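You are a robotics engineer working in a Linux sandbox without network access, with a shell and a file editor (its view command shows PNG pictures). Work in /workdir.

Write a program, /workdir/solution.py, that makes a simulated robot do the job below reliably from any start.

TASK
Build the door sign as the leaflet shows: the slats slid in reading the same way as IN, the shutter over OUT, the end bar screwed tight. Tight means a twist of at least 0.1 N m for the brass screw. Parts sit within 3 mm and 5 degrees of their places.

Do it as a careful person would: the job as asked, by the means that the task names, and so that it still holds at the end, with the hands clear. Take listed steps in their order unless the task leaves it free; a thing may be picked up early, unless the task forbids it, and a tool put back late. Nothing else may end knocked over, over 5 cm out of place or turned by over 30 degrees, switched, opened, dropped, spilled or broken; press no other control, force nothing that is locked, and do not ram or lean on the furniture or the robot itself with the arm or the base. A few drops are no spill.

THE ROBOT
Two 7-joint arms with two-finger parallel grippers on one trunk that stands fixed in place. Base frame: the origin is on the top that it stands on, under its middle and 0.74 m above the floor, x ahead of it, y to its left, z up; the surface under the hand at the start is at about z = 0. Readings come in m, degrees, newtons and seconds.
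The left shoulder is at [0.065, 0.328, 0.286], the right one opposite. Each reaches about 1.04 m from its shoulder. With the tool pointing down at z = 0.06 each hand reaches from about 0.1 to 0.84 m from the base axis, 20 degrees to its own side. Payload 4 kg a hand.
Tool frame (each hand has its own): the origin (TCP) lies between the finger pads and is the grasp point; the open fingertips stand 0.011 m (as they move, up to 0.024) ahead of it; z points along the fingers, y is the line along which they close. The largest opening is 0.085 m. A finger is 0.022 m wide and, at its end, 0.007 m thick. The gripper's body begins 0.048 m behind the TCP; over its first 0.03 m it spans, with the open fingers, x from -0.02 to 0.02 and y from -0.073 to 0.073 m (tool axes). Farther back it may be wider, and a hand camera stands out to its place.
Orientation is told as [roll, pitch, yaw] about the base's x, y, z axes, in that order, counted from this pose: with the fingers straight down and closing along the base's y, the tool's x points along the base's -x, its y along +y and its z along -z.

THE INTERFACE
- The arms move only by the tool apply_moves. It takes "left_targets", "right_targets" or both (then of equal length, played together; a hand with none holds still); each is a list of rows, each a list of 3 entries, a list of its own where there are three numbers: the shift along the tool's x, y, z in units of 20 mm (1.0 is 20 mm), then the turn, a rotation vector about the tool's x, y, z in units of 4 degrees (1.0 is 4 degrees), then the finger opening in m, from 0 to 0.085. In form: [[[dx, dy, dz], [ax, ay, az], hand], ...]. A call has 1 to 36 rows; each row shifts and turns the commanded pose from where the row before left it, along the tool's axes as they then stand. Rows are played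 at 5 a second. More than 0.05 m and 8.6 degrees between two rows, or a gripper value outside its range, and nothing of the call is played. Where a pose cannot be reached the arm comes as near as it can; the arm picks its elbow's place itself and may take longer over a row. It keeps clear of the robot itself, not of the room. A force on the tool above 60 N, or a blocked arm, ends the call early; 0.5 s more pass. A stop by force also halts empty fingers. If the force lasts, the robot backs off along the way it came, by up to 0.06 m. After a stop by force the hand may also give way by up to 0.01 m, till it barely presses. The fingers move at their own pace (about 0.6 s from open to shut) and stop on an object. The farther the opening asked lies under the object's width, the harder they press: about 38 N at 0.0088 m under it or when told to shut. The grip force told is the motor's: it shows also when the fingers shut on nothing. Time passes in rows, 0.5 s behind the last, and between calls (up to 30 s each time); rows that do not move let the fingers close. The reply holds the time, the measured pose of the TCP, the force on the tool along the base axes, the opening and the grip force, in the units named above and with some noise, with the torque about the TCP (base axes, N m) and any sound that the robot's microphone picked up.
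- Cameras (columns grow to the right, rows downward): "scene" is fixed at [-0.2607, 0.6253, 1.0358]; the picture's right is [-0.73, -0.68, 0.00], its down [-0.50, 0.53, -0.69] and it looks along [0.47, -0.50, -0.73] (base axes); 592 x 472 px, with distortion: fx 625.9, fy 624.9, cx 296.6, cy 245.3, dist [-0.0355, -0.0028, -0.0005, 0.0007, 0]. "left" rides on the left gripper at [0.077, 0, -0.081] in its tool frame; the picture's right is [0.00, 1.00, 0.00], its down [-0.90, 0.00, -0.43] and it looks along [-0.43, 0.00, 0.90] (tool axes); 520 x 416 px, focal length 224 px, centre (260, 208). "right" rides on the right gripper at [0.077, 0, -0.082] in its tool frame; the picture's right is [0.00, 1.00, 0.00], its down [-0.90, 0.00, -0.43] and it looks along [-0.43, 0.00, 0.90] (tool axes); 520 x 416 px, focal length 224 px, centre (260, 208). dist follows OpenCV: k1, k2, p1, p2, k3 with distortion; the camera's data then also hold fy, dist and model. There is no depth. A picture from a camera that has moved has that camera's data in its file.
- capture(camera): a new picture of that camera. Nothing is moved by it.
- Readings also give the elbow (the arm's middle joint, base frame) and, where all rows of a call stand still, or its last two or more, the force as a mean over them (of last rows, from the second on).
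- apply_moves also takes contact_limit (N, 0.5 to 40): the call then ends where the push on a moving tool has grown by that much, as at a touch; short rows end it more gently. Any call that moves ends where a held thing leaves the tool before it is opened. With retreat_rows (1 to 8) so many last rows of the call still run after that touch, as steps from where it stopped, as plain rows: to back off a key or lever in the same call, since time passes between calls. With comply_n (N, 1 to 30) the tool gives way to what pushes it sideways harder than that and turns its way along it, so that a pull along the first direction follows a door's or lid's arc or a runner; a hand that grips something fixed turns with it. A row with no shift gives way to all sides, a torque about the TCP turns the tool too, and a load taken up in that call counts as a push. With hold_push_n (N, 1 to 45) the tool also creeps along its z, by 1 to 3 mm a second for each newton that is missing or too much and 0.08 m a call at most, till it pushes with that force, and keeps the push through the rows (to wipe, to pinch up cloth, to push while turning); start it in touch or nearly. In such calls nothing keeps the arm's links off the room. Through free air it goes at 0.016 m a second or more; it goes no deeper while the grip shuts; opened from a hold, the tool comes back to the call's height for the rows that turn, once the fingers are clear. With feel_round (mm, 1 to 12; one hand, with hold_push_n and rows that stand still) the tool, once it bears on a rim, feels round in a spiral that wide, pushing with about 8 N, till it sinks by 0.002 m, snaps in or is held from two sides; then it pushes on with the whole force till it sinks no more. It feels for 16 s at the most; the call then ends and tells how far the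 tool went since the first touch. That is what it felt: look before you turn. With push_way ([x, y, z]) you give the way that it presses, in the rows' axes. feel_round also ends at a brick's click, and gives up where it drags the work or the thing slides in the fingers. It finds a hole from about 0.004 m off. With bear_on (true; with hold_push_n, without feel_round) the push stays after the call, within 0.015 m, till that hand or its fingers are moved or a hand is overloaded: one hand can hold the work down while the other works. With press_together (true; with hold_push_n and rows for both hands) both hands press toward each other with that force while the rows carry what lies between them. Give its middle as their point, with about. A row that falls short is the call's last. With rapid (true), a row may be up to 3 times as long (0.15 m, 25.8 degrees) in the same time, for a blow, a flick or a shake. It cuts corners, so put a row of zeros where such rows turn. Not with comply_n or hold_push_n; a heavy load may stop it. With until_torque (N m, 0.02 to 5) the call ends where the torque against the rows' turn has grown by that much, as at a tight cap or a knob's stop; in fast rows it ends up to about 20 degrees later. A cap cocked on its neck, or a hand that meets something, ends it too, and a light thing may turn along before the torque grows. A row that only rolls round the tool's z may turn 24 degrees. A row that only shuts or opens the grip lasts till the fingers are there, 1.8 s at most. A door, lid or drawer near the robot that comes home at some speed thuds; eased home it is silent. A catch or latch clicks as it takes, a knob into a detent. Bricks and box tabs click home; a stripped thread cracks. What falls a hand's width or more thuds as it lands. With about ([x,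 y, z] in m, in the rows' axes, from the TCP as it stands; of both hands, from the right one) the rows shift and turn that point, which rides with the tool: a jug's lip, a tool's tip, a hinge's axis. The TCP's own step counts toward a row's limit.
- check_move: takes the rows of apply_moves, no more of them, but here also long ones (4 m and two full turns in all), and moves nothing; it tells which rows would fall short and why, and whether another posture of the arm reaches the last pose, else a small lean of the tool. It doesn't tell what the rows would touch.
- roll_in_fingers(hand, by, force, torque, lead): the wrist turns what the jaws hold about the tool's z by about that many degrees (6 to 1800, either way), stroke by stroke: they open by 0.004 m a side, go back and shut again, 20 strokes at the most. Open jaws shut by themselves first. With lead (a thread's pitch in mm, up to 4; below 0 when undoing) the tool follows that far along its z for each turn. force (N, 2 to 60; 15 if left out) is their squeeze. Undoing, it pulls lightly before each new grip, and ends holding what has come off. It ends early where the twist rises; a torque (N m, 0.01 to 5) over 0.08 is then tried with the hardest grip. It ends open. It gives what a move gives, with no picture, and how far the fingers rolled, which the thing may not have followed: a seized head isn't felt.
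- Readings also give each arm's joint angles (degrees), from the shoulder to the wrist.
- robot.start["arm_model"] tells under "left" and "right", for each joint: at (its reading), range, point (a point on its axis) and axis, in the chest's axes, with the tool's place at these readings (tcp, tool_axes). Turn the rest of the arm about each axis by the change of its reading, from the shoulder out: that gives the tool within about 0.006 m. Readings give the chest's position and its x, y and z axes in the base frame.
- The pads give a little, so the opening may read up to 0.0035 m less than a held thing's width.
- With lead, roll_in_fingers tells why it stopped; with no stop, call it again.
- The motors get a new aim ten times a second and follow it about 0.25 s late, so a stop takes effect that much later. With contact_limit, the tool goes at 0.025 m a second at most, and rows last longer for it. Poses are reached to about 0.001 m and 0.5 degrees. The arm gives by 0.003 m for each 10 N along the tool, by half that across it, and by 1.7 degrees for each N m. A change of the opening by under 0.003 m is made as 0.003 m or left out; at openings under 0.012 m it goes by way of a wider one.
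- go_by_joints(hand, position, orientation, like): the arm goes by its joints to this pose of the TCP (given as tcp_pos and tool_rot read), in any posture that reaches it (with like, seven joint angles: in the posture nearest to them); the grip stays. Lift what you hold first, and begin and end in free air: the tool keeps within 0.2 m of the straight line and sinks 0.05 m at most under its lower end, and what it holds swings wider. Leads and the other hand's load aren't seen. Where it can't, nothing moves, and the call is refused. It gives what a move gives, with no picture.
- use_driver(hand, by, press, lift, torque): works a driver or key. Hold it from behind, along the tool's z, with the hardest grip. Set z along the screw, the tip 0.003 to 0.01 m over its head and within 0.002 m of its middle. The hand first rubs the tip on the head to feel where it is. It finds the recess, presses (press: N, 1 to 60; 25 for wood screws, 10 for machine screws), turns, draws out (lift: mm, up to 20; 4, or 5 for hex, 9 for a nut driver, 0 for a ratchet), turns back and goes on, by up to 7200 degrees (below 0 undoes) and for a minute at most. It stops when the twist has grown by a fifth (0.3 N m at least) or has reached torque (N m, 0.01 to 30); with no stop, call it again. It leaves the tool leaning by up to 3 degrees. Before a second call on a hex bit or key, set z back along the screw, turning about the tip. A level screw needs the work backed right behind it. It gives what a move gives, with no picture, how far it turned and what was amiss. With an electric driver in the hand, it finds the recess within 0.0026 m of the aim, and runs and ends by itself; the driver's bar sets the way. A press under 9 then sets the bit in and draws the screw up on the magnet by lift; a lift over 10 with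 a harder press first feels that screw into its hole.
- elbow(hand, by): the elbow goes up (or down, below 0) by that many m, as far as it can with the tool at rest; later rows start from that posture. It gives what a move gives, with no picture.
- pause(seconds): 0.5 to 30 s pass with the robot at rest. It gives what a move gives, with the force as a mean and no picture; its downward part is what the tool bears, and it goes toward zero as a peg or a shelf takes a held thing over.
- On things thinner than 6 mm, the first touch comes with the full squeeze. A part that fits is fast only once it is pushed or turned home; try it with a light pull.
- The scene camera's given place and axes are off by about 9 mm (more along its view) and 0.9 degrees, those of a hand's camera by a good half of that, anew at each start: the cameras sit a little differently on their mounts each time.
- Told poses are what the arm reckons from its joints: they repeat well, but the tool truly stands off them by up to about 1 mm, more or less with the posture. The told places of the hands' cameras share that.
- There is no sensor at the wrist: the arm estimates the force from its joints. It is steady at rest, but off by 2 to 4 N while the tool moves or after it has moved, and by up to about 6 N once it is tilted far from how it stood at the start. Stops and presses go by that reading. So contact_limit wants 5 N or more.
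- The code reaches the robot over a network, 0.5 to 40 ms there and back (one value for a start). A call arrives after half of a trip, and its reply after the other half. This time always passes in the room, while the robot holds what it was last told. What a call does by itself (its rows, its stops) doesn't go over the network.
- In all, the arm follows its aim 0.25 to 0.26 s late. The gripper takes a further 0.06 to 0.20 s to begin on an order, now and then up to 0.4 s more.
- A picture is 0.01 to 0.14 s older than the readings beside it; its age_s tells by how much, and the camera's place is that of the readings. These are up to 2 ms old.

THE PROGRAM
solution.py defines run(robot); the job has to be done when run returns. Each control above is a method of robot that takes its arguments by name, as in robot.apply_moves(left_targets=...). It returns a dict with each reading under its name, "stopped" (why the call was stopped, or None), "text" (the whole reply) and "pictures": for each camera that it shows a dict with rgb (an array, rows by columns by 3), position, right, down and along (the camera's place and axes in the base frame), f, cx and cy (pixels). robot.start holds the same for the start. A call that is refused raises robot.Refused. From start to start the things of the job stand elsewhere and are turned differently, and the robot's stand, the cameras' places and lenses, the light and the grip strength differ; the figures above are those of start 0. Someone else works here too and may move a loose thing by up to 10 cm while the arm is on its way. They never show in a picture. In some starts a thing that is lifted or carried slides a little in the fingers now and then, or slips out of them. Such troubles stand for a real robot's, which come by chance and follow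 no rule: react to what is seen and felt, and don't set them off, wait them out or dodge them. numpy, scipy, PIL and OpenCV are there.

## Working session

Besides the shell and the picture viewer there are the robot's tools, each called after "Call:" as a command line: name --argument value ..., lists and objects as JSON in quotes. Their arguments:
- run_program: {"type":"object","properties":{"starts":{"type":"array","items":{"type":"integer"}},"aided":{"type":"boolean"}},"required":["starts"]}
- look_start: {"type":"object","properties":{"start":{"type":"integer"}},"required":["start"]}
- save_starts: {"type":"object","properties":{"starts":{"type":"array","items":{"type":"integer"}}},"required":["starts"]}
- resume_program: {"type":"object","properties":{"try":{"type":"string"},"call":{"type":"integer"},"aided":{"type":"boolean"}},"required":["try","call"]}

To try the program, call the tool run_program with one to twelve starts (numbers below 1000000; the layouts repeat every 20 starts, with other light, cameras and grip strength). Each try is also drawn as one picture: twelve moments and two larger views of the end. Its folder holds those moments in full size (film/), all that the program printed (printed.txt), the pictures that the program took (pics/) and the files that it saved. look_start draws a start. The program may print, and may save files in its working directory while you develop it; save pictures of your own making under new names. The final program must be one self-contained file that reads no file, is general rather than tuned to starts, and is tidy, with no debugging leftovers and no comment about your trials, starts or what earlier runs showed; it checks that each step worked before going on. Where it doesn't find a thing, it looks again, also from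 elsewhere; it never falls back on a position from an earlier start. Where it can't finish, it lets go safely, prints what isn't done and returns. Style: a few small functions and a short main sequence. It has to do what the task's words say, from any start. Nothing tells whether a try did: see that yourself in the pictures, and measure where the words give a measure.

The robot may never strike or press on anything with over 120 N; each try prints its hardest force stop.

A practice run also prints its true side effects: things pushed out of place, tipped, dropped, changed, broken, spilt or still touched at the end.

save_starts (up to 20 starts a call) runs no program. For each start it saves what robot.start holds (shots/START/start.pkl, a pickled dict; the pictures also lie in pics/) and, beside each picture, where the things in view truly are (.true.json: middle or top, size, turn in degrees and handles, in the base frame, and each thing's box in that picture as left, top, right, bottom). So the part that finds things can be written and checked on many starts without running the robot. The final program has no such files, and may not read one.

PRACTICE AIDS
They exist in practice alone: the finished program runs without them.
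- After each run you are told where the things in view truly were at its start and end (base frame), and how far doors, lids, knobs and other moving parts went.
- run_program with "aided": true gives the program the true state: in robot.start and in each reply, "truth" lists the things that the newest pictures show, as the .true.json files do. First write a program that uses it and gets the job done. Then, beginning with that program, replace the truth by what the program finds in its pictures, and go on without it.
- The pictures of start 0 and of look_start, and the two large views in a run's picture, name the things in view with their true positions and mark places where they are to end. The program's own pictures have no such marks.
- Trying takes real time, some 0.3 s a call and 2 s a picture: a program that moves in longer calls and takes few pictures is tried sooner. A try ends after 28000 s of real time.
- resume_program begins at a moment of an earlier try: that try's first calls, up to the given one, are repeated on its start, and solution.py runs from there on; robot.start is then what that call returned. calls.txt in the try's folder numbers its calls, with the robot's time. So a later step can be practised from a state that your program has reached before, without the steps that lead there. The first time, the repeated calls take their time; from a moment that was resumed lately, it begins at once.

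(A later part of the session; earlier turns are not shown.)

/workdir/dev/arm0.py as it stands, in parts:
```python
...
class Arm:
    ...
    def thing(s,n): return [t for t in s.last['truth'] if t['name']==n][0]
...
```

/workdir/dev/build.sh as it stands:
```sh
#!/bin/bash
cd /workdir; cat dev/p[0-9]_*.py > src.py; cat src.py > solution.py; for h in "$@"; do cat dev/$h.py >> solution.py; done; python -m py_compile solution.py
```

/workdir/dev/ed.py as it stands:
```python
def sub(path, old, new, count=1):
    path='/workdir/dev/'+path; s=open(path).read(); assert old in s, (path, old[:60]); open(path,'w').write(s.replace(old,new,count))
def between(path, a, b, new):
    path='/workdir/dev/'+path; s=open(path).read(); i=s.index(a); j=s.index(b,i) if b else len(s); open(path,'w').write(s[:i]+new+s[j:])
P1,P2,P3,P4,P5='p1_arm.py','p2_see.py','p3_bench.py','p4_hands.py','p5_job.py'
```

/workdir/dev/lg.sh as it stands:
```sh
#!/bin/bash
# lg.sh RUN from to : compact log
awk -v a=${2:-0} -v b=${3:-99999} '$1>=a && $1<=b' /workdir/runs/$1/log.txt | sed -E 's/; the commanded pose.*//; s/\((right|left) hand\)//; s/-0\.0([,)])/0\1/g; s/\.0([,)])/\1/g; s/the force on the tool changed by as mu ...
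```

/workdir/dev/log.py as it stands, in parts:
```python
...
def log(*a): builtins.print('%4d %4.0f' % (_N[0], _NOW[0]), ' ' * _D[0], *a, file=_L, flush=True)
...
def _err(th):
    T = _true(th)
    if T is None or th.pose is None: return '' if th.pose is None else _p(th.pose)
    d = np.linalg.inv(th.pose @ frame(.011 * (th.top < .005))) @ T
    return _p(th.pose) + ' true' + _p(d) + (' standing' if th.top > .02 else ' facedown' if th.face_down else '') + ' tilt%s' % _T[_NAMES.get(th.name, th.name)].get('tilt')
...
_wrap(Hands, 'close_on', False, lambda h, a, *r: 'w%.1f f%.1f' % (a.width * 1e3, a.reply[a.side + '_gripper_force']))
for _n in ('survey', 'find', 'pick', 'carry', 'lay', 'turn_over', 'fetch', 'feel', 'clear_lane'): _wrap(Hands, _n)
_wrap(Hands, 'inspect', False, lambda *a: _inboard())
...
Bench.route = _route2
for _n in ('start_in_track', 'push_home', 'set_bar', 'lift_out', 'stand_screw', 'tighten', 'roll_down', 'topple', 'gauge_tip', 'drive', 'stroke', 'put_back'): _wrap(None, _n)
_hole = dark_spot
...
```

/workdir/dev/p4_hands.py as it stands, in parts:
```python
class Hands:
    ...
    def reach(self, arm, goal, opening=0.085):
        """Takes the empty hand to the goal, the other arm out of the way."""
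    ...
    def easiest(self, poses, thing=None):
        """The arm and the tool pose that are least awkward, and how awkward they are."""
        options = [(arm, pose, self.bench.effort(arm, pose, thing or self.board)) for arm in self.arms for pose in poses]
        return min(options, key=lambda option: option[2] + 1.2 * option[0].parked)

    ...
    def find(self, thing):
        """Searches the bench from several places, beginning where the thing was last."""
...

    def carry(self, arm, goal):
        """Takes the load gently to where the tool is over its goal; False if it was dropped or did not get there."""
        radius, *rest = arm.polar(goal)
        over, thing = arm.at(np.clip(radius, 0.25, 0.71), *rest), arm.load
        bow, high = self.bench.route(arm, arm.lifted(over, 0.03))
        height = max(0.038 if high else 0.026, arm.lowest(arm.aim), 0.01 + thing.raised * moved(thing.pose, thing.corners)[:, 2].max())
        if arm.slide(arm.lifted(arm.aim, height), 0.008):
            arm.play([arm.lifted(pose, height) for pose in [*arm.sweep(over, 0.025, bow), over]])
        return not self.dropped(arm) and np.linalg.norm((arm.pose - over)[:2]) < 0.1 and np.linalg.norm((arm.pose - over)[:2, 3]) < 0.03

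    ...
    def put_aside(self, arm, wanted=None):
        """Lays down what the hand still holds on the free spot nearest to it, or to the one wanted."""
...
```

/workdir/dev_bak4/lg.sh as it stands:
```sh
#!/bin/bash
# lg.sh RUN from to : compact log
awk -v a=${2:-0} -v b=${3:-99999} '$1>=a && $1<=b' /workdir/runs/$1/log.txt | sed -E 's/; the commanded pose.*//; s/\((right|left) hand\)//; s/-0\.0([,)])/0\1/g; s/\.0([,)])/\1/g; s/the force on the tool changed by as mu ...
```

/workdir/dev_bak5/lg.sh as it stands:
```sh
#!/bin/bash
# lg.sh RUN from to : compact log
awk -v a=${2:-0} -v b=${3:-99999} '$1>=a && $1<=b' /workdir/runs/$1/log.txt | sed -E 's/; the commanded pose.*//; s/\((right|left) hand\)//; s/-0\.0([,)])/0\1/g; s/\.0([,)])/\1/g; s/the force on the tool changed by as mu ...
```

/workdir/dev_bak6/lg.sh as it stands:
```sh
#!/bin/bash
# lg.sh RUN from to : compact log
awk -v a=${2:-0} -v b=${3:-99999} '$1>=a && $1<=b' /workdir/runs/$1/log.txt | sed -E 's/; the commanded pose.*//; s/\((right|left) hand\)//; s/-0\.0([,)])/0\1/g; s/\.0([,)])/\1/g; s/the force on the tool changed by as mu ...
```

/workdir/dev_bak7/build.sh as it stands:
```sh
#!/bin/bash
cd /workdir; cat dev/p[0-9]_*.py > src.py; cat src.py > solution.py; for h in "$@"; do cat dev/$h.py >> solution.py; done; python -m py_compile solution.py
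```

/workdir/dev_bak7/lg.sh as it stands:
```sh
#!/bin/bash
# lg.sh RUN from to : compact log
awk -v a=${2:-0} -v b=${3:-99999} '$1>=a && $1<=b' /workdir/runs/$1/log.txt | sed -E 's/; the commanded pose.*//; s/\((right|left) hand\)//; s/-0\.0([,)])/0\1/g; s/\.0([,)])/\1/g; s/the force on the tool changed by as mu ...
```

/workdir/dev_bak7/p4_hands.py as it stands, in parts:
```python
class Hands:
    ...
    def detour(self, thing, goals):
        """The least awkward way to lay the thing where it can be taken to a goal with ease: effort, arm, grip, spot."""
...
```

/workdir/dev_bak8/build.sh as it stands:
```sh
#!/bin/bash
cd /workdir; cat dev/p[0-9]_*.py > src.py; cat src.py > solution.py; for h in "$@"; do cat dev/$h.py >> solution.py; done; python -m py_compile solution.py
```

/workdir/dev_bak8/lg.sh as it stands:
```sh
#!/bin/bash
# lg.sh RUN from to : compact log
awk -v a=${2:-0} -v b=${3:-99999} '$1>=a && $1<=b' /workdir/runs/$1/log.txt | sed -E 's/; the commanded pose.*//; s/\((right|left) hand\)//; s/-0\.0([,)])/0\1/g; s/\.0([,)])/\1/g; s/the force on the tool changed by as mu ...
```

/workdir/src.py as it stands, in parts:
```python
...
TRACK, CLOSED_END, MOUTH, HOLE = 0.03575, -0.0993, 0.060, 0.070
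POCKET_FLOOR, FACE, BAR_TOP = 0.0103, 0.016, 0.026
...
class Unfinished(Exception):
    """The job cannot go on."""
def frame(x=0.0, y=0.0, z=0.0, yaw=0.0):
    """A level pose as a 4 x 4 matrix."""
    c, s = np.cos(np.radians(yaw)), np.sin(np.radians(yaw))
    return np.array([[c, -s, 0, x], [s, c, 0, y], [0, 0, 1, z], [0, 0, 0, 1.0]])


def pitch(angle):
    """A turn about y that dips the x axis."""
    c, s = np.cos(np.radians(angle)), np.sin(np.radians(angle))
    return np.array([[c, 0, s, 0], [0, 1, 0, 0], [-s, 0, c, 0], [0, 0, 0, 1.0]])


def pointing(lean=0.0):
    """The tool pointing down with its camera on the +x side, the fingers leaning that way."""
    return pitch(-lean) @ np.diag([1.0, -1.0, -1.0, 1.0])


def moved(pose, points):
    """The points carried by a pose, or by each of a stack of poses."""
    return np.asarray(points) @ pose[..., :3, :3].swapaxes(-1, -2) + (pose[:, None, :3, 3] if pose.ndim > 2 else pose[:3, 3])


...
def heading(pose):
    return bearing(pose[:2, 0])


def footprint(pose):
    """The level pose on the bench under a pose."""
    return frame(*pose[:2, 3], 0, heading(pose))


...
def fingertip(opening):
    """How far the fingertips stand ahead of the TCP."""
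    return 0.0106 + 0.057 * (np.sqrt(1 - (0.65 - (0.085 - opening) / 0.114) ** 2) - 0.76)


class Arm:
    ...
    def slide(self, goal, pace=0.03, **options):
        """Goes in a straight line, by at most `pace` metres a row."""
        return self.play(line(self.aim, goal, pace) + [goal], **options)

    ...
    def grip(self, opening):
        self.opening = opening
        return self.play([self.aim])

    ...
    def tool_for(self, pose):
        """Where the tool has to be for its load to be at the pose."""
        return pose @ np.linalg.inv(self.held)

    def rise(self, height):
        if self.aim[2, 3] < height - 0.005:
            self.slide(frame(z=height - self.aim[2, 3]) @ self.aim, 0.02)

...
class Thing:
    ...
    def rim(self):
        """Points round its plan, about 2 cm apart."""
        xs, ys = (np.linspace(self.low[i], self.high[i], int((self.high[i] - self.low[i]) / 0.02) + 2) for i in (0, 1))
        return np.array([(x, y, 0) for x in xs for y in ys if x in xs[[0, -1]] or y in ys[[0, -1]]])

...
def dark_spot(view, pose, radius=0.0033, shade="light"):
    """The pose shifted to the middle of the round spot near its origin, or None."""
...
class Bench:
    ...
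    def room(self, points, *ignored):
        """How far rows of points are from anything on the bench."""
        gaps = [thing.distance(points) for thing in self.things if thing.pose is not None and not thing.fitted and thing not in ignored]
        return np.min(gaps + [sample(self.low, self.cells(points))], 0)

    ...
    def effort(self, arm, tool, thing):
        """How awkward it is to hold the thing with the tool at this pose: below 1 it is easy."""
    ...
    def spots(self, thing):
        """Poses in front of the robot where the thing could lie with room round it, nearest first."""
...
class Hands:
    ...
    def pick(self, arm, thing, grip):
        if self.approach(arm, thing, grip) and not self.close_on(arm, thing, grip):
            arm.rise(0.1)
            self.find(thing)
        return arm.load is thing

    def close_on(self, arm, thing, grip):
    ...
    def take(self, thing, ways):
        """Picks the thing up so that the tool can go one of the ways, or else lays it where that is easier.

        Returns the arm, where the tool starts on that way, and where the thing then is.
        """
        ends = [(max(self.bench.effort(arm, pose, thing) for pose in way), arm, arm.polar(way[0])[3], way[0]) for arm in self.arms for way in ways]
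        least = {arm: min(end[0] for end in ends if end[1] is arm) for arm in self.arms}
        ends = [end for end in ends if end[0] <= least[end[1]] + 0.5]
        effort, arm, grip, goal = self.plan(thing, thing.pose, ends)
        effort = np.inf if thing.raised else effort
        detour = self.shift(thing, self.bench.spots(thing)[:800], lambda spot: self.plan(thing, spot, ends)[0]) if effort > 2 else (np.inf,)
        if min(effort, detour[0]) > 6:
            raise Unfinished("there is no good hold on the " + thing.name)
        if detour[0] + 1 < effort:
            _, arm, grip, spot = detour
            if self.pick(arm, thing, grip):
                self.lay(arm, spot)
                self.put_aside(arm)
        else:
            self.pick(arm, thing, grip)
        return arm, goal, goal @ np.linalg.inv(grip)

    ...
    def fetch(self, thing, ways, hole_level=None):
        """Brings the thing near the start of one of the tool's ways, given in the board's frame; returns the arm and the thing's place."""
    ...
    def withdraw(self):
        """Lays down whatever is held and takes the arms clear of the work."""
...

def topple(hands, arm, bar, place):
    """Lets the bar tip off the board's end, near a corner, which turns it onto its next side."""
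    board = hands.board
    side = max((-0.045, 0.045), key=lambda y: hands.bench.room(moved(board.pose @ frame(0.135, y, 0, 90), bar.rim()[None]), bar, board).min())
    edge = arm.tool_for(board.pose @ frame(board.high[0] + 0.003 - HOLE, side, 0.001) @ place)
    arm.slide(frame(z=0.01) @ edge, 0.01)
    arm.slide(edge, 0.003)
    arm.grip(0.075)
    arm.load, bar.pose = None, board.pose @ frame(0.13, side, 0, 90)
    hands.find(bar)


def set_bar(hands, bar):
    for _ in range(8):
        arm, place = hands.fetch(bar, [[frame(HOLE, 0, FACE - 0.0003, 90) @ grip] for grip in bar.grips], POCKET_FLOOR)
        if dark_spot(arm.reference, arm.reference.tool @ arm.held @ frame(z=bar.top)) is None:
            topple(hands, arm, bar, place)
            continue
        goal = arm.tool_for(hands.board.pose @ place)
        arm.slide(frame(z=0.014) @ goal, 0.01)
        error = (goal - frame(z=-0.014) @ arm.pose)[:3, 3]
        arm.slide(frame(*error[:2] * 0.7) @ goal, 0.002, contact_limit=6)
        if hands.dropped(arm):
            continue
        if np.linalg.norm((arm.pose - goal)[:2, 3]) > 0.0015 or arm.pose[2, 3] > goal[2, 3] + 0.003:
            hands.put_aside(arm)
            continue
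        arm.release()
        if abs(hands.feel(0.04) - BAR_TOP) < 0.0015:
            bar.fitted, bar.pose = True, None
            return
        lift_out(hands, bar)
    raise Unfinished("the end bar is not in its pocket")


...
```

```bash
cd /workdir; W=170 dev/lg.sh 052_start14 180 256 | grep -v "hole v" | head -60; W=170 dev/lg.sh 052_start1 84 135 | grep -v "hole v"
```

```text
180 319 follow [v174,v177,v180] NO s0.45 (166.2,131.5,0,24.1) true(-1.7,-0.9,12,0.9) tilt0
180 319 locate [v174,v177,v180] end bar [0.266, 0.226] 0.25 0.22 True OK (286.3,235.9,0,111.9) true(-0.7,0.6,8,0.1) tilt0
180 319 TOPPLED (286.3,235.9,0,111.9) true(-0.7,0.6,8,0.1) tilt0
180 319 turn_over name slat
180 319 shift name slat [800] -> [0.7841,L,(-27.5,0,28,0),(556.2,281.5,0,0)] 
180 319 pick L name slat (-27.5,0,28,0)
188 342 locate [v188] name slat [0.46, 0.155] 0.13 OK (459.3,154.8,0,-87.3) true(-1.2,-0.2,6,0.3) tilt0
188 342 confirm v188 name slat OK s0.62 (459.3,154.8,0,-87.3) true(-1.2,-0.2,6,0.3) tilt0
190 344 confirm v190 name slat OK s0.68 (459.2,154.3,0,-86.9) true(-1.7,-0.2,6,-0.1) tilt0
193 348 close_on L name slat (-27.5,0,28,0) NO w44.8 f0.2
194 350 find name slat
203 360 follow [v197,v200,v203] OK s0.81 (164.8,129.3,0,24.1) true(0.5,0.6,12,0.9) tilt0
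203 360 locate [v197,v200,v203] name slat [0.459, 0.154] 0.25 0.22 True OK (459.6,155.5,0,-88.4) true(-0.5,-0.6,6,1.4) tilt0
203 360 pick NO 
203 360 turn_over name slat
203 360 shift name slat [800] -> [0.6502,L,(-27.5,0,28,0),(524.8,309.3,0,0)] 
203 360 pick L name slat (-27.5,0,28,0)
203 360 route [[-0.05, 0, 0, 0, 0.0],False]
205 372 locate [v205] name slat [0.46, 0.156] 0.13 OK (459.6,154.5,0,-87.2) true(-1.5,-0.5,6,0.2) tilt0
205 372 confirm v205 name slat OK s0.63 (459.6,154.6,0,-87.2) true(-1.5,-0.5,6,0.2) tilt0
207 374 confirm v207 name slat OK s0.71 (459.3,154.6,0,-87) true(-1.4,-0.2,6,0) tilt0
211 379 settled [0.003, 0.065, -2.042] [17, 40, -4, 110, 5, 30, 62]
211 379 close_on L name slat (-27.5,0,28,0) NO w44.8 f0.1
212 381 find name slat
222 392 follow [v216,v219,v222] OK s0.83 (165,129.3,0,24.3) true(0.3,0.6,12,0.7) tilt0
222 392 locate [v216,v219,v222] name slat [0.459, 0.155] 0.25 0.22 True OK (459.6,155.4,0,-88.2) true(-0.6,0.5,6,1.2) tilt0
222 392 pick NO 
222 392 turn_over name slat
222 392 shift name slat [800] -> [0.869,L,(-27.5,0,28,0),(525,279.3,0,0)] 
222 392 pick L name slat (-27.5,0,28,0)
222 392 route [[-0.05, 0, 0, 0, 0.0],False]
224 404 locate [v224] name slat [0.46, 0.155] 0.13 OK (459.7,154.7,0,-86.9) true(-1.3,0.4,6,-0.1) tilt0
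224 404 confirm v224 name slat OK s0.64 (459.7,154.7,0,-86.9) true(-1.3,0.4,6,-0.1) tilt0
226 406 confirm v226 name slat OK s0.67 (459.7,154.4,0,-86.7) true(-1.6,0.4,6,-0.3) tilt0
229 410 close_on L name slat (-27.5,0,28,0) NO w44.8 f0.0
230 411 find name slat
239 422 follow [v233,v236,v239] OK s0.88 (164.8,129.3,0,24.2) true(0.5,0.6,12,0.8) tilt0
239 422 locate [v233,v236,v239] name slat [0.46, 0.154] 0.25 0.22 True OK (459.9,155.5,0,-88) true(-0.4,0.2,6,1) tilt0
239 422 pick NO 
239 422 turn_over name slat
239 422 shift name slat [800] -> [0.8697,L,(-27.5,0,28,0),(524.8,279.3,0,0)] 
239 422 pick L name slat (-27.5,0,28,0)
239 422 route [[-0.05, 0, 0, 0, 0.0],False]
241 434 locate [v241] name slat [0.46, 0.156] 0.13 OK (459.8,154.9,0,-86.8) true(-1.1,0.3,6,-0.2) tilt0
241 434 confirm v241 name slat OK s0.65 (459.8,154.9,0,-86.8) true(-1.1,0.3,6,-0.2) tilt0
243 435 confirm v243 name slat OK s0.68 (459.6,154.3,0,-86.5) true(-1.7,0.5,6,-0.5) tilt0
246 440 close_on L name slat (-27.5,0,28,0) NO w44.8 f0.1
247 441 find name slat
256 451 follow [v250,v253,v256] OK s0.85 (165.4,129.4,0,24.3) true(-0.1,0.7,12,0.7) tilt0
256 451 locate [v250,v253,v256] name slat [0.46, 0.154] 0.25 0.22 True OK (459.3,155.1,0,-87.5) true(-0.9,-0.3,6,0.5) tilt0
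256 451 pick NO 
256 451 FLIPPED (459.3,155.1,0,-87.5) true(-0.9,-0.3,6,0.5) tilt0
256 451 BACK (459.3,155.1,0,-87.5) true(-0.9,-0.3,6,0.5) tilt0
256 451 turn_over hours slat
256 451 pick L hours slat (70.3,0,22.5,180.0 p60)
84 153 confirm v84 board OK s0.74 (151,-660.3,0,38.5) true(0.2,0.2,12,0.5) tilt0
84 153 steady R v84 OK [[0, 0.98], [0.25, 0.49], [4, 0.92], [3.25, 0.11], [0.25, 0.99]] true(-2.9,-0.1,8,-166.7) tilt 91
84 153 fetch -> [R,(70,0,15.7,90)] 
84 153 HOLE 0.006 False 91
84 153 topple R end bar (70,0,15.7,90)
87 158 find end bar
97 168 follow [v91,v94,v97] OK s0.87 (151.2,-660.7,0,38.7) true(0.3,0.6,12,0.3) tilt0
97 168 locate [v91,v94,v97] end bar [0.225, -0.544] 0.25 0.22 True OK (228.5,-548.9,0,125.5) true(0.2,0.4,9,21.5) tilt90
97 168 TOPPLED (228.5,-548.9,0,125.5) true(0.2,0.4,9,21.5) tilt90
97 168 fetch end bar [[(70,0,51.9,-90)],[(70,0,51.9,90)]] 0.0103
97 168 shift end bar [800] -> [4.277,R,(0,0,33.2,180),(271.2,-750.7,0,-150)] 
97 168 pick R end bar (0,0,36.2,180)
99 175 locate [v99] end bar [0.228, -0.549] 0.13 OK (227.9,-548,0,125.3) true(-0.9,0.5,9,21.7) tilt90
99 175 confirm v99 end bar OK s0.98 (228,-548,0,125.3) true(-0.9,0.6,9,21.7) tilt90
101 177 confirm v101 end bar OK s0.99 (227.8,-547.7,0,125.4) true(-1.2,0.6,9,21.6) tilt90
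102 179 touch r [0.6, -0.1, 3.2] tip 16.0 w31.2
102 179 close_on R end bar (0,0,36.2,180) NO w31.2 f0.2
103 180 find end bar
113 190 follow [v107,v110,v113] OK s0.87 (151,-660.6,0,38.7) true(0.3,0.5,12,0.3) tilt0
113 190 locate [v107,v110,v113] end bar [0.228, -0.548] 0.25 0.22 True OK (228.2,-548.5,0,125.4) true(-0.3,0.5,9,21.6) tilt90
113 190 pick NO 
113 190 shift end bar [800] -> [4.484,R,(-40,0,33.2,180),(331,-390.6,0,150)] 
113 190 pick R end bar (0,0,36.2,180)
115 197 locate [v115] end bar [0.228, -0.548] 0.13 OK (228.1,-548.3,0,125.4) true(-0.5,0.5,9,21.6) tilt90
115 197 confirm v115 end bar OK s0.96 (228.1,-548.3,0,125.4) true(-0.5,0.5,9,21.6) tilt90
117 198 confirm v117 end bar OK s0.89 (227.5,-547.5,0,125.5) true(-1.6,0.5,9,21.5) tilt90
118 200 touch r [0, -0.2, 3.1] tip 15.9 w31.2
118 200 close_on R end bar (0,0,36.2,180) NO w31.2 f0.4
119 202 find end bar
129 212 follow [v123,v126,v129] OK s0.86 (150.9,-660.4,0,38.6) true(0.3,0.3,12,0.4) tilt0
129 212 locate [v123,v126,v129] end bar [0.227, -0.547] 0.25 0.22 True OK (227.9,-548.5,0,125.5) true(-0.5,0.2,9,21.5) tilt90
129 212 pick NO 
129 212 shift end bar [800] -> [4.488,R,(-40,0,33.2,180),(330.9,-390.4,0,150)] 
129 212 pick R end bar (0,0,36.2,180)
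131 218 locate [v131] end bar [0.228, -0.548] 0.13 OK (227.6,-547.8,0,125.4) true(-1.2,0.3,9,21.6) tilt90
131 218 confirm v131 end bar OK s0.96 (227.6,-547.9,0,125.5) true(-1.1,0.4,9,21.5) tilt90
133 220 confirm v133 end bar OK s0.98 (227.3,-547.4,0,125.4) true(-1.7,0.3,9,21.6) tilt90
134 222 touch r [-0.3, -0.4, 3.3] tip 16.1 w31.2
134 222 close_on R end bar (0,0,36.2,180) NO w31.2 f0.1
135 224 find end bar
```

```bash
cd /workdir/dev; cat ed.py; python3 - <<'E'
from ed import *
between(P5,'def topple(','def set_bar(','''def roll_over(hands, arm, bar):
    """Sets the bar down tilted past its edge, so that it comes to lie on its next side."""
    def tools(spot):
        return arm.tool_for(spot), arm.tool_for(spot @ frame(yaw=90) @ pitch(57) @ frame(-bar.width / 2, yaw=-90))

    bar.pose = footprint(arm.pose @ arm.held)
    spot = min(hands.bench.spots(bar)[:300], key=lambda spot: max(0.5, *(hands.bench.effort(arm, tool, bar) for tool in tools(spot))))
    upright, tilted = tools(spot)
    if hands.carry(arm, upright):
        arm.slide(frame(z=0.008) @ tilted, 0.02)
        arm.slide(tilted, 0.002, contact_limit=6)
        arm.grip(bar.width + 0.004)
        arm.load, bar.pose = None, spot
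        arm.slide(arm.aim @ frame(z=-0.04), 0.005)
        arm.slide(frame(z=0.08) @ upright)
        hands.find(bar)
    hands.put_aside(arm)


''')
sub(P5,'topple(hands, arm, bar, place)','roll_over(hands, arm, bar)')
sub(P4,'''    def carry(self, arm, goal):''','''    def drag(self, thing):
        """Pulls a thing that is hemmed in towards free room, with the shut fingers on its top."""
        shifts = [frame(*moved(frame(yaw=yaw), [0.035, 0, 0])) for yaw in range(0, 360, 30)]
        shift = max(shifts, key=lambda shift: np.minimum(self.bench.room(moved(shift @ thing.pose, thing.rim()[None]), thing), 0.03).sum())
        arm, pose, _ = self.easiest([thing.pose @ frame(0, 0, thing.high[2] + fingertip(0), yaw) @ pointing() for yaw in (0, 180)], thing)
        self.reach(arm, frame(z=0.03) @ pose, 0.0)
        arm.slide(frame(z=0.005) @ pose, 0.01)
        arm.slide(frame(z=-0.004) @ pose, 0.002, contact_limit=6)
        arm.slide(shift @ arm.aim, 0.004)
        self.find(thing)

    def carry(self, arm, goal):''')
E
sed -i "s/'topple'/'roll_over'/; s/'feel', 'clear_lane')/'feel', 'clear_lane', 'drag')/" log.py; cat resume.py; grep -n "def find" -A3 p4_hands.py
```

```text
def sub(path, old, new, count=1):
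    path='/workdir/dev/'+path; s=open(path).read(); assert old in s, (path, old[:60]); open(path,'w').write(s.replace(old,new,count))
def between(path, a, b, new):
    path='/workdir/dev/'+path; s=open(path).read(); i=s.index(a); j=s.index(b,i) if b else len(s); open(path,'w').write(s[:i]+new+s[j:])
P1,P2,P3,P4,P5='p1_arm.py','p2_see.py','p3_bench.py','p4_hands.py','p5_job.py'


import json as _json, glob as _glob, types as _types
def _restore(robot):
    """Rebuilds the program's state from an earlier logged try."""
    cfg = _json.load(open('/workdir/dev/resume.json'))
    runs = cfg['runs']
    start = int(runs[0].split('start')[1].split('_')[0])
    first = pickle.load(open('/workdir/shots/%d/start.pkl' % (start % 20), 'rb'))
    real = robot.start
    robot.start = {**first, **{k: v for k, v in real.items() if k != 'pictures'}}
    hands = Hands(robot)
    d = '/workdir/runs/' + runs[0]
    V = pickle.load(open(d + '/views.pkl', 'rb'))
    files = [f for f in sorted(_glob.glob(d + '/pics/*.png'), key=lambda f: int(f.split('/')[-1].split('_')[0])) if not f.split('/')[-1].startswith('000_')][-len(V):]
    past = [v for v in V if v['n'] <= cfg['call']]
    for arm in hands.arms:
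        mine = [v for v in past if v['side'] == arm.side]
        arm.mount, arm.lever = mine[-1]['mount'], mine[-1]['lever']
        arm.opening = 0.0 if arm.width < 0.002 else arm.width
        arm.parked = arm.polar(arm.pose)[0] < 0.19
    views = []
    k = next(i for i, v in enumerate(V) if v['poses']['screw'] is not None)
    for v, f in zip(V[:k], files):
        j = _json.load(open(f[:-4] + '.json')); j = j.get('camera', j) if isinstance(j.get('camera'), dict) else j
        j['rgb'] = cv2.imread(f)[..., ::-1].copy()
        views.append(View(_types.SimpleNamespace(pose=v['pose'], width=v['width'], mount=V[k]['mount'] * 0, lever=v['lever'], load=None), j))
    T = [v['truth']['cross screwdriver'] for v in past if 'cross screwdriver' in v['truth']][-1]
    for v in V: v['poses'].setdefault('screwdriver', frame(*T['centre'][:2], 0, T['yaw']))
    for t in hands.things: t.pose = V[k]['poses'][t.name]
    hands.bench = Bench(views, hands.things, hands.arms)
    for t in hands.things:
        t.pose = past[-1]['poses'][t.name]
        t.fitted = t.pose is None or t.name in cfg.get('fitted', ())
        if t.fitted: t.pose = None
    hands.arms = [arm for arm in hands.arms if arm.polar(hands.board.pose)[0] < 0.85]
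    _N[0] = cfg['call']
    return hands
def _show(arm, tag=''):
    r = arm.reply
    log(tag, _p(arm.pose), 'tip %.2f' % ((arm.pose[2, 3] - fingertip(arm.width)) * 1e3), 'err', _s((arm.pose - arm.aim)[:3, 3] * 1e3), 'F', r[arm.side + '_ft_force'], 'M', r[arm.side + '_moment'], 'w%.1f' % (arm.width * 1e3), r[arm.side + '_gripper_force'], 'q7', r[arm.side + '_joint angles'][6], (r['stopped'] or '')[:60])
def run(robot):
    for t in robot.start.get('truth') or (): _T[t['name']] = t
    hands = _restore(_Robot(robot))
    try: trial(hands)
    except Exception: log(traceback.format_exc())
    log('END', _inboard())
116:    def find(self, thing):
117-        """Searches the bench from several places, beginning where the thing was last."""
118-        last = (self.board if thing.pose is None else thing).pose[:2, 3]
119-        spots = sorted((last + (x, y) for x in np.arange(-0.4, 0.5, 0.1) for y in np.arange(-0.4, 0.5, 0.1)), key=lambda s: np.linalg.norm(s - last))
```

```bash
cd /workdir/dev; python3 - <<'E'
from ed import *
between(P4,'    def drag(','    def carry(','''    def drag(self, thing):
        """Pulls a thing that is hemmed in towards free room, with the shut fingers on its top."""
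        shifts = [frame(*moved(frame(yaw=yaw), [0.035, 0, 0])) for yaw in range(0, 360, 30)]
        shift = max(shifts, key=lambda shift: np.minimum(self.bench.room(moved(shift @ thing.pose, thing.rim()[None]), thing), 0.03).sum())
        x, _, z = max(moved(thing.pose, thing.corners) @ np.linalg.inv(footprint(thing.pose)).T[:3, :3], key=lambda corner: corner[2])
        self.find(thing)

''')
between(P4,'    def drag(','    def carry(','''    def drag(self, thing):
        """Pulls a thing that is hemmed in towards free room, with the shut fingers on its top."""
        shifts = [frame(*moved(frame(yaw=yaw), [0.035, 0, 0])) for yaw in range(0, 360, 30)]
        shift = max(shifts, key=lambda shift: np.minimum(self.bench.room(moved(shift @ thing.pose, thing.rim()[None]), thing), 0.03).sum())
        summit = thing.corners[thing.corners[:, 2] > thing.high[2] - 0.0005].mean(0) + [0, 0, 0.03 + fingertip(0)]
        arm, above, effort = self.easiest([frame(*moved(thing.pose, summit), heading(thing.pose) + yaw) @ pointing() for yaw in (0, 180)], thing)
        if effort > 6 or not self.reach(arm, above, 0.0):
            raise Unfinished("there is no good hold on the " + thing.name)
        arm.slide(frame(z=-0.034) @ above, 0.004, contact_limit=6)
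        arm.slide(shift @ arm.aim, 0.004)
        self.find(thing)

''')
sub(P4,'''            arm.rise(0.1)
            self.find(thing)
        return arm.load is thing''','''            arm.rise(0.1)
            hemmed_in = thing is not self.board and not thing.raised and self.bench.effort(arm, thing.pose @ grip, thing) > 2
            self.drag(thing) if hemmed_in else self.find(thing)
        return arm.load is thing''')
sub(P4,'''            raise Unfinished("there is no good hold on the " + thing.name)
        if detour[0] + 1 < effort:''','''            self.drag(thing)
        elif detour[0] + 1 < effort:''')
E
cat > x1.py <<'E'
def trial(hands):
    _, name, hours, shutter, bar, screw, driver = hands.things
    hands.find(bar)
    ways = [[frame(HOLE, 0, FACE - 0.0003, 90) @ grip] for grip in bar.grips]
    for k in range(4):
        arm, place = hands.fetch(bar, ways, POCKET_FLOOR)
        log('HOLE', dark_spot(arm.reference, arm.reference.tool @ arm.held @ frame(z=bar.top)) is not None, _T['end bar'].get('tilt'))
        roll_over(hands, arm, bar)
        log('ROLLED', _err(bar))
    for t in (name, shutter, screw, driver):
        hands.find(t); log('BEFORE', _err(t)); hands.drag(t); log('DRAGGED', _err(t))
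    hands.withdraw()
E
echo '{"runs":["052_start1"],"call":97,"fitted":[]}' > resume.json; cd ..; dev/build.sh log resume x1; sed -n 95,99p runs/052_start1/calls.txt | cut -c1-100
```

```text
95 167.5 s apply_moves
96 168.4 s apply_moves
97 168.4 s capture
98 174.8 s apply_moves
99 174.8 s capture
```

Call:
resume_program --try "052_start1" --call 97 --aided true

```text
start 1: the program ran to its end; ended at 804 s after 452 calls; force stops 0; side effects: none; picture: runs/053_start1/film.png
truly, at the start (base frame, m): door sign board middle [0.157, -0.571, 0.012], turned 113.0 degrees; name slat middle [0.436, -0.445, 0.006], turned -104.0 degrees; hours slat middle [0.306, -0.578, 0.006], turned -82.0 degrees; shutter middle [0.432, -0.586, 0.011], turned -5.0 degrees; end bar middle [0.325, -0.424, 0.008], turned 134.0 degrees; brass screw middle [0.398, -0.844, 0.004], turned -90.0 degrees; letter i middle [0.441, -0.04, 0.008], turned -110.0 degrees; steel parts dish middle [0.64, 0.08, 0.021], turned 90.0 degrees; letter a middle [0.433, 0.04, 0.008], turned -80.0 degrees; insulating tape middle [0.66, -0.09, 0.01], turned 90.0 degrees; letter e middle [0.433, -0.12, 0.008], turned -84.0 degrees; letter m middle [0.441, 0.12, 0.008], turned -95.0 degrees; letter c middle [0.441, -0.199, 0.008], turned -104.0 degrees; screw holder middle [0.418, -0.735, 0.009], turned -90.0 degrees; letter s middle [0.433, 0.2, 0.008], turned -75.0 degrees; name board middle [0.298, 0.08, 0.013], turned -90.0 degrees
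truly, at the end (base frame, m): door sign board middle [0.152, -0.661, 0.012], turned 38.0 degrees; name slat middle [0.436, -0.445, 0.006], turned -104.0 degrees; hours slat middle [0.306, -0.578, 0.006], turned -82.0 degrees; shutter middle [0.432, -0.586, 0.011], turned -5.0 degrees; end bar middle [0.222, -0.538, 0.008], turned 38.0 degrees; brass screw middle [0.398, -0.844, 0.004], turned -90.0 degrees; cross screwdriver middle [0.338, -0.293, 0.015], turned 162.0 degrees; screw holder middle [0.418, -0.735, 0.009], turned -90.0 degrees; leaflet middle [0.626, -0.534, 0.133], turned -92.0 degrees; letter l middle [0.433, 0.36, 0.008], turned -82.0 degrees
```

```bash
cd /workdir; ls runs | tail -2; W=170 dev/lg.sh $(ls runs | tail -1) 0 999 | grep -vE "hole v|confirm|follow|route"
```

```text
052_start6
053_start1
97 0 find end bar
106 181 locate [v100,v103,v106] end bar [0.225, -0.544] 0.25 0.22 True OK (228.2,-548.6,0,125.5) true(-0.2,0.4,9,21.5) tilt90
106 181 fetch end bar [[(70,0,51.9,-90)],[(70,0,51.9,90)]] 0.0103
106 181 shift end bar [800] -> [4.484,R,(-40,0,33.2,180),(331,-390.5,0,150)] 
106 181 pick R end bar (0,0,36.2,180)
108 188 locate [v108] end bar [0.228, -0.549] 0.13 OK (227.9,-547.9,0,125.4) true(-0.9,0.5,9,21.6) tilt90
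111 192 touch r [-0.8, 0, 3.0] tip 15.8 w31.2
111 192 close_on R end bar (0,0,36.2,180) NO w31.2 f0.1
112 193 drag end bar
115 197 touch r [0.1, 0, 4.9] tip 16.9 w0.0
116 200 find end bar
127 211 locate [v121,v124,v127] end bar [0.228, -0.548] 0.25 0.22 True OK (228.2,-547.6,0,125.4) true(-0.2,0.4,9,-0.4) tilt90
127 211 pick NO 
127 211 shift end bar [800] -> [4.488,R,(-40,0,33.2,180),(331.2,-390.6,0,150)] 
127 211 pick R end bar (0,0,36.2,180)
129 218 locate [v129] end bar [0.228, -0.548] 0.13 OK (227.7,-546.9,0,125.4) true(-1.1,0.4,9,-0.4) tilt90
132 222 touch r [-0.7, -0.6, 3.0] tip 15.8 w31.2
132 222 close_on R end bar (0,0,36.2,180) NO w31.2 f0.3
133 223 drag end bar
136 227 touch r [0.5, -0.1, 4.9] tip 16.9 w0.0
137 230 find end bar
148 241 locate [v142,v145,v148] end bar [0.227, -0.546] 0.25 0.22 True OK (228.3,-546.4,0,125.4) true(0.5,0,9,-0.4) tilt90
148 241 pick NO 
148 241 shift end bar [800] -> [4.495,R,(-40,0,33.2,180),(331.2,-390.6,0,150)] 
148 241 pick R end bar (0,0,36.2,180)
150 248 locate [v150] end bar [0.228, -0.546] 0.13 OK (227.8,-545.5,0,125.1) true(-0.5,0.1,9,-0.1) tilt90
153 252 touch r [-0.4, -0.4, 2.9] tip 15.7 w31.2
153 252 close_on R end bar (0,0,36.2,180) NO w31.2 f0.1
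154 253 drag end bar
157 257 touch r [0.3, -0.1, 4.9] tip 16.9 w0.0
158 260 find end bar
169 271 locate [v163,v166,v169] end bar [0.227, -0.545] 0.25 0.22 True OK (228.2,-544,0,125.1) true(-0.4,-0.6,9,-0.1) tilt90
169 271 pick NO 
169 271 shift end bar [800] -> [3.9,R,(20,0,33.2,180),(361.1,-420.5,0,90)] 
169 271 pick R end bar (0,0,36.2,180)
171 278 locate [v171] end bar [0.228, -0.544] 0.13 OK (228.1,-543.1,0,125.1) true(-1.2,-0.2,9,-0.1) tilt90
175 283 settled [0.609, 0.211, 3.102] [-49, 29, 4, 139, -8, 13, 5]
177 286 settled [1.809, -0.489, 4.402] [-49, 28, 4, 139, -8, 13, 5]
179 289 settled [1.809, -0.289, 4.502] [-49, 28, 4, 139, -8, 13, 5]
179 289 close_on R end bar (0,0,36.2,180) NO w30.7 f0.2
180 290 drag end bar
183 294 touch r [0.2, 0.2, 4.9] tip 16.9 w0.0
184 297 find end bar
195 308 locate [v189,v192,v195] end bar [0.228, -0.543] 0.25 0.22 True OK (220.4,-548.9,0,128.4) true(-1.3,0.2,9,-0.4) tilt90
195 308 pick NO 
195 308 shift end bar [800] -> [4.321,R,(0,0,33.2,180),(272.1,-751.1,0,-150)] 
195 308 pick R end bar (0,0,36.2,180)
197 315 locate [v197] end bar [0.22, -0.549] 0.13 OK (220.1,-548.6,0,128.4) true(-1.7,0.1,9,-0.4) tilt90
200 319 touch r [0.1, 0.3, 3.2] tip 16.0 w31.2
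200 319 close_on R end bar (0,0,36.2,180) NO w31.2 f0.1
201 320 drag end bar
204 325 touch r [-0.1, -0.1, 4.9] tip 16.9 w0.0
205 327 find end bar
216 338 locate [v210,v213,v216] end bar [0.22, -0.548] 0.25 0.22 True OK (220.8,-547.8,0,128.3) true(-0.3,-0.1,9,-0.3) tilt90
216 338 pick NO 
216 338 shift end bar [800] -> [4.326,R,(0,0,33.2,180),(272.2,-750.8,0,-150)] 
216 338 pick R end bar (0,0,36.2,180)
218 346 locate [v218] end bar [0.221, -0.548] 0.13 OK (220.6,-547.7,0,128.2) true(-0.5,-0.1,9,-0.2) tilt90
221 350 touch r [0.4, -0.3, 3.2] tip 16.0 w30.7
221 350 close_on R end bar (0,0,36.2,180) NO w30.7 f0.2
222 351 drag end bar
225 355 touch r [0.4, -0.3, 4.9] tip 16.9 w0.0
226 358 find end bar
237 369 locate [v231,v234,v237] end bar [0.22, -0.547] 0.25 0.22 True OK (220.6,-545.8,0,128.1) true(-0.4,-0.2,9,-0.1) tilt90
237 369 pick NO 
237 369 shift end bar [800] -> [4.342,R,(0,0,33.2,180),(272.3,-750.7,0,-150)] 
237 369 pick R end bar (0,0,36.2,180)
239 375 locate [v239] end bar [0.221, -0.546] 0.13 OK (220.4,-546,0,128.2) true(-0.4,-0.5,9,-0.2) tilt90
242 379 touch r [0, -1, 3.2] tip 16.0 w30.7
242 379 close_on R end bar (0,0,36.2,180) NO w30.7 f0.1
243 380 drag end bar
246 384 touch r [0.2, -0.1, 4.9] tip 16.9 w0.0
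247 387 find end bar
258 398 locate [v252,v255,v258] end bar [0.22, -0.545] 0.25 0.22 True OK (220.9,-544.8,0,128.2) true(-0.2,0,9,-0.2) tilt90
258 398 pick NO 
258 398 shift end bar [800] -> [4.348,R,(0,0,33.2,180),(272.3,-750.8,0,-150)] 
258 398 pick R end bar (0,0,36.2,180)
260 404 locate [v260] end bar [0.221, -0.545] 0.13 OK (220.4,-544.3,0,128.1) true(-0.9,0,9,-0.1) tilt90
263 408 touch r [0.8, 0.4, 3.1] tip 15.9 w31.2
263 408 close_on R end bar (0,0,36.2,180) NO w31.2 f0.0
264 410 drag end bar
267 414 touch r [0.3, -0.1, 4.9] tip 16.9 w0.0
268 416 find end bar
279 428 locate [v273,v276,v279] end bar [0.22, -0.544] 0.25 0.22 True OK (221,-542.3,0,128.2) true(-0.6,0.5,9,-0.2) tilt90
279 428 pick NO 
279 428 shift end bar [800] -> [3.217,R,(20,0,33.2,180),(272,-751,0,-150)] 
279 428 pick R end bar (20,0,33.2,180)
281 435 locate [v281] end bar [0.221, -0.542] 0.13 OK (221.7,-543,0,128.2) true(0.4,0.6,9,-0.2) tilt90
284 439 touch r [0.1, -0.5, 6.1] tip 15.9 w31.2
284 439 close_on R end bar (20,0,33.2,180) NO w31.2 f0.0
285 440 drag end bar
288 444 touch r [-0.6, -0.1, 4.7] tip 16.7 w0.0
289 447 find end bar
300 458 locate [v294,v297,v300] end bar [0.222, -0.543] 0.25 0.22 True OK (221.2,-540.1,0,128.2) true(0.2,0.1,9,-0.2) tilt90
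300 458 pick NO 
300 458 shift end bar [800] -> [2.235,R,(20,0,33.2,180),(272,-751.1,0,-150)] 
300 458 pick R end bar (20,0,33.2,180)
302 465 locate [v302] end bar [0.221, -0.54] 0.13 OK (222.2,-541.1,0,128.1) true(1.6,0.3,9,-0.1) tilt90
305 469 touch r [-0.6, 0.2, 6.1] tip 15.9 w30.7
305 469 close_on R end bar (20,0,33.2,180) NO w30.7 f0.2
306 470 drag end bar
309 475 touch r [-0.2, 0.2, 4.8] tip 16.8 w0.0
310 477 find end bar
321 488 locate [v315,v318,v321] end bar [0.222, -0.54] 0.25 0.22 True OK (221.8,-537.9,0,128.2) true(-0.3,-0.1,8,-0.2) tilt90
321 488 pick NO 
321 488 shift end bar [800] -> [1.623,R,(20,0,33.2,180),(272.2,-750.8,0,-150)] 
321 488 pick R end bar (20,0,33.2,180)
323 495 locate [v323] end bar [0.222, -0.538] 0.13 OK (222.2,-538.7,0,128.2) true(0.7,-0.3,8,-0.2) tilt90
326 499 touch r [-0.8, 0.4, 6.1] tip 15.9 w30.7
326 499 close_on R end bar (20,0,33.2,180) NO w30.7 f0.2
327 500 find end bar
337 510 locate [v331,v334,v337] end bar [0.222, -0.539] 0.25 0.22 True OK (221.6,-538.3,0,128.1) true(0,-0.5,8,-0.1) tilt90
337 510 pick NO 
337 510 shift end bar [800] -> [1.644,R,(20,0,33.2,180),(272.1,-751.1,0,-150)] 
337 510 pick R end bar (20,0,33.2,180)
339 517 locate [v339] end bar [0.222, -0.538] 0.13 OK (222.2,-538.9,0,128.1) true(0.8,-0.4,8,-0.1) tilt90
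342 521 touch r [-0.3, -0.2, 6.2] tip 16.0 w31.2
342 521 close_on R end bar (20,0,33.2,180) NO w31.2 f0.7
343 523 find end bar
353 533 locate [v347,v350,v353] end bar [0.222, -0.539] 0.25 0.22 True OK (221.7,-538.1,0,128.1) true(-0.1,-0.3,8,-0.1) tilt90
353 533 pick NO 
353 533 shift end bar [800] -> [1.63,R,(20,0,33.2,180),(272.3,-751,0,-150)] 
353 533 pick R end bar (20,0,33.2,180)
355 539 locate [v355] end bar [0.222, -0.538] 0.13 OK (222,-538.5,0,128.1) true(0.4,-0.3,8,-0.1) tilt90
358 543 touch r [-0.2, 0.3, 6.1] tip 15.9 w30.7
358 543 close_on R end bar (20,0,33.2,180) NO w30.7 f0.0
359 544 find end bar
369 554 locate [v363,v366,v369] end bar [0.222, -0.539] 0.25 0.22 True OK (221.9,-538.1,0,128.3) true(0,-0.2,8,-0.3) tilt90
369 554 pick NO 
369 554 shift end bar [800] -> [1.789,R,(20,0,33.2,180),(362,-421.1,0,90)] 
369 554 pick R end bar (20,0,33.2,180)
371 561 locate [v371] end bar [0.222, -0.538] 0.13 OK (222.5,-539.1,0,128.1) true(1.2,-0.2,8,-0.1) tilt90
374 565 touch r [0.9, -0.5, 6.1] tip 15.9 w31.2
374 565 close_on R end bar (20,0,33.2,180) NO w31.2 f0.0
375 566 find end bar
385 576 locate [v379,v382,v385] end bar [0.222, -0.539] 0.25 0.22 True OK (221.5,-538.1,0,128.3) true(-0.2,-0.4,8,-0.3) tilt90
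385 576 pick NO 
385 576 shift end bar [800] -> [1.767,R,(20,0,33.2,180),(361.9,-421,0,90)] 
385 576 pick R end bar (20,0,33.2,180)
387 584 locate [v387] end bar [0.222, -0.538] 0.13 OK (222.3,-539,0,128.2) true(1,-0.3,8,-0.2) tilt90
390 588 touch r [0.4, -0.6, 6.0] tip 15.8 w31.2
390 588 close_on R end bar (20,0,33.2,180) NO w31.2 f0.0
391 589 find end bar
395 592 posture right [-97, 5, -47, 125, 5, 51, -6]
401 599 locate [v395,v398,v401] end bar [0.222, -0.538] 0.25 0.22 True OK (221.7,-538.3,0,128.2) true(0.1,-0.4,8,-0.2) tilt90
401 599 pick NO 
401 599 shift end bar [800] -> [1.839,R,(20,0,33.2,180),(361.9,-420.9,0,90)] 
401 599 pick R end bar (20,0,33.2,180)
403 606 locate [v403] end bar [0.222, -0.538] 0.13 OK (222.1,-539,0,128.2) true(0.9,-0.6,8,-0.2) tilt90
406 609 touch r [0, -0.6, 6.0] tip 15.8 w31.2
406 609 close_on R end bar (20,0,33.2,180) NO w31.2 f0.0
407 611 find end bar
407 611 posture right [-90, 22, -47, 138, 32, 31, -35]
411 614 posture right [-106, 8, -58, 125, 8, 52, -9]
414 617 posture right [-98, 6, -49, 125, 5, 51, -66]
417 621 locate [v411,v414,v417] end bar [0.222, -0.539] 0.25 0.22 True OK (221.7,-538.1,0,128.3) true(-0.1,-0.3,8,-0.3) tilt90
417 621 pick NO 
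417 621 shift end bar [800] -> [1.633,R,(20,0,33.2,180),(272.1,-751,0,-150)] 
417 621 pick R end bar (20,0,33.2,180)
419 627 locate [v419] end bar [0.222, -0.538] 0.13 OK (222.5,-539.2,0,128.1) true(1.3,-0.4,8,-0.1) tilt90
422 631 touch r [0.5, -0.5, 6.1] tip 15.9 w31.2
422 631 close_on R end bar (20,0,33.2,180) NO w31.2 f0.6
423 632 find end bar
423 632 posture right [-94, 24, -54, 138, 38, 33, -42]
427 635 posture right [-116, 11, -71, 125, 14, 52, -16]
429 640 untangle R -> None right
435 647 locate [v427,v432,v435] end bar [0.222, -0.539] 0.25 0.22 True OK (221.7,-538.1,0,128.3) true(-0.1,-0.3,8,-0.3) tilt90
435 647 pick NO 
435 647 shift end bar [800] -> [1.759,R,(20,0,33.2,180),(361.9,-421.4,0,90)] 
435 647 pick R end bar (20,0,33.2,180)
437 653 locate [v437] end bar [0.222, -0.538] 0.13 OK (222.4,-539.1,0,128.1) true(1.1,-0.4,8,-0.1) tilt90
440 657 touch r [0.1, -0.2, 6.3] tip 16.1 w30.7
440 657 close_on R end bar (20,0,33.2,180) NO w30.7 f0.1
441 658 find end bar
451 668 locate [v445,v448,v451] end bar [0.222, -0.539] 0.25 0.22 True OK (221.6,-538.1,0,128.2) true(-0.1,-0.4,8,-0.2) tilt90
451 668 pick NO 
451 668 shift end bar [800] -> [1.619,R,(20,0,33.2,180),(272.2,-751.1,0,-150)] 
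451 668 pick R end bar (20,0,33.2,180)
453 675 locate [v453] end bar [0.222, -0.538] 0.13 OK (222.6,-539.2,0,128) true(1.4,-0.3,8,0) tilt90
456 679 touch r [-0.3, -0.2, 6.0] tip 15.8 w31.2
456 679 close_on R end bar (20,0,33.2,180) NO w31.2 f0.0
457 680 find end bar
467 690 locate [v461,v464,v467] end bar [0.222, -0.539] 0.25 0.22 True OK (221.5,-538.1,0,128.1) true(-0.2,-0.4,8,-0.1) tilt90
467 690 pick NO 
467 690 shift end bar [800] -> [1.745,R,(20,0,33.2,180),(362,-421.1,0,90)] 
467 690 pick R end bar (20,0,33.2,180)
469 697 locate [v469] end bar [0.222, -0.538] 0.13 OK (222.5,-539.4,0,128.1) true(1.4,-0.5,8,-0.1) tilt90
472 700 touch r [0.3, -1, 6.1] tip 15.9 w31.2
472 700 close_on R end bar (20,0,33.2,180) NO w31.2 f0.0
473 702 find end bar
483 712 locate [v477,v480,v483] end bar [0.222, -0.539] 0.25 0.22 True OK (221.8,-538.1,0,128.2) true(0,-0.2,8,-0.2) tilt90
483 712 pick NO 
483 712 shift end bar [800] -> [1.636,R,(20,0,33.2,180),(272.1,-751.1,0,-150)] 
483 712 pick R end bar (20,0,33.2,180)
485 718 locate [v485] end bar [0.222, -0.538] 0.13 OK (222.3,-538.8,0,128.2) true(0.8,-0.3,8,-0.2) tilt90
488 722 touch r [-0.7, 0.1, 6.2] tip 16.0 w30.7
488 722 close_on R end bar (20,0,33.2,180) NO w30.7 f0.1
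489 724 find end bar
499 733 locate [v493,v496,v499] end bar [0.222, -0.538] 0.25 0.22 True OK (221.6,-538.3,0,128) true(0,-0.5,8,0) tilt90
499 733 pick NO 
499 733 shift end bar [800] -> [1.645,R,(20,0,33.2,180),(272,-751,0,-150)] 
499 733 pick R end bar (20,0,33.2,180)
501 740 locate [v501] end bar [0.222, -0.538] 0.13 OK (222.3,-538.8,0,128.2) true(0.8,-0.3,8,-0.2) tilt90
504 744 touch r [-0.7, -0.2, 6.1] tip 15.9 w31.2
504 744 close_on R end bar (20,0,33.2,180) NO w31.2 f0.1
505 746 find end bar
509 748 posture right [-96, 5, -46, 125, 5, 52, -5]
515 756 locate [v509,v512,v515] end bar [0.222, -0.539] 0.25 0.22 True OK (221.7,-538.1,0,128.2) true(-0.2,-0.3,8,-0.2) tilt90
515 756 pick NO 
515 756 shift end bar [800] -> [1.792,R,(20,0,33.2,180),(362,-420.8,0,90)] 
515 756 pick R end bar (20,0,33.2,180)
517 762 locate [v517] end bar [0.222, -0.538] 0.13 OK (222.1,-538.6,0,128) true(0.5,-0.3,8,0) tilt90
520 765 touch r [1, 0.3, 6.0] tip 15.8 w31.2
520 765 close_on R end bar (20,0,33.2,180) NO w31.2 f0.2
521 767 find end bar
521 767 posture right [-90, 22, -47, 138, 32, 30, -36]
525 770 posture right [-108, 8, -60, 125, 8, 52, -9]
528 773 posture right [-100, 6, -50, 125, 6, 52, -66]
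531 777 locate [v525,v528,v531] end bar [0.222, -0.539] 0.25 0.22 True OK (221.4,-538.1,0,128.1) true(-0.2,-0.5,8,-0.1) tilt90
531 777 pick NO 
531 777 shift end bar [800] -> [1.764,R,(20,0,33.2,180),(361.9,-421,0,90)] 
531 777 pick R end bar (20,0,33.2,180)
533 784 locate [v533] end bar [0.221, -0.538] 0.13 OK (222.1,-538.7,0,128.1) true(0.6,-0.3,8,-0.1) tilt90
536 787 touch r [0.1, -0.2, 6.0] tip 15.8 w31.2
536 787 close_on R end bar (20,0,33.2,180) NO w31.2 f0.1
537 789 find end bar
537 789 posture right [-95, 24, -54, 138, 37, 33, -41]
541 792 posture right [-117, 12, -73, 125, 15, 53, -17]
543 797 untangle R -> None right
549 804 locate [v541,v546,v549] end bar [0.222, -0.539] 0.25 0.22 True OK (221.6,-538.3,0,128.1) true(0,-0.5,8,-0.1) tilt90
549 804 pick NO 
549 804 Traceback (most recent call last):
549 804 END en(130.9,53.8,8,90)
```

```bash
cd /workdir/dev; python3 - <<'E'
from ed import *
between(P4,'    def drag(','    def carry(','''    def shove(self, thing):
        """Pushes a thing that is hemmed in along its length towards free room."""
        def freedom(start):
            ahead = [[x, 0, 0] for x in (thing.high[0] - thing.low[0]) / 2 + np.arange(0.05, 0.2, 0.04)]
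            finger, *middles = self.bench.room(moved(start, [[[0, 0, 0]] + ahead]), thing)[0]
            return 20 * min(finger, 0.012) + np.clip(middles, -0.03, 0.03).sum()

        ends = (thing.low[0] - 0.015, 0), (thing.high[0] + 0.015, 180)
        start = max((thing.pose @ frame(x, y, 0.003 + fingertip(0), yaw) for x, yaw in ends for y in (0, 0.004, -0.004)), key=freedom)
        arm, above, effort = self.easiest([start @ frame(0, 0, 0.03, yaw) @ pointing() for yaw in (0, 180)], thing)
        if effort > 6 or not self.reach(arm, above, 0.0):
            raise Unfinished("there is no good hold on the " + thing.name)
        arm.slide(frame(z=-0.03) @ above, 0.004, contact_limit=6)
        arm.slide(frame(*start[:3, 0] * 0.045) @ arm.aim, 0.005, contact_limit=10)
        self.find(thing)

''')
sub(P4,'''thing) > 2
            self.drag(thing) if''','''thing) > 1
            self.shove(thing) if''')
sub(P4,'self.drag(thing)','self.shove(thing)')
E
sed -i "s/'drag'/'shove'/" log.py; sed -i "s/hands.drag/hands.shove/" x1.py; cd ..; dev/build.sh log resume x1
```

```text
(no output)
```

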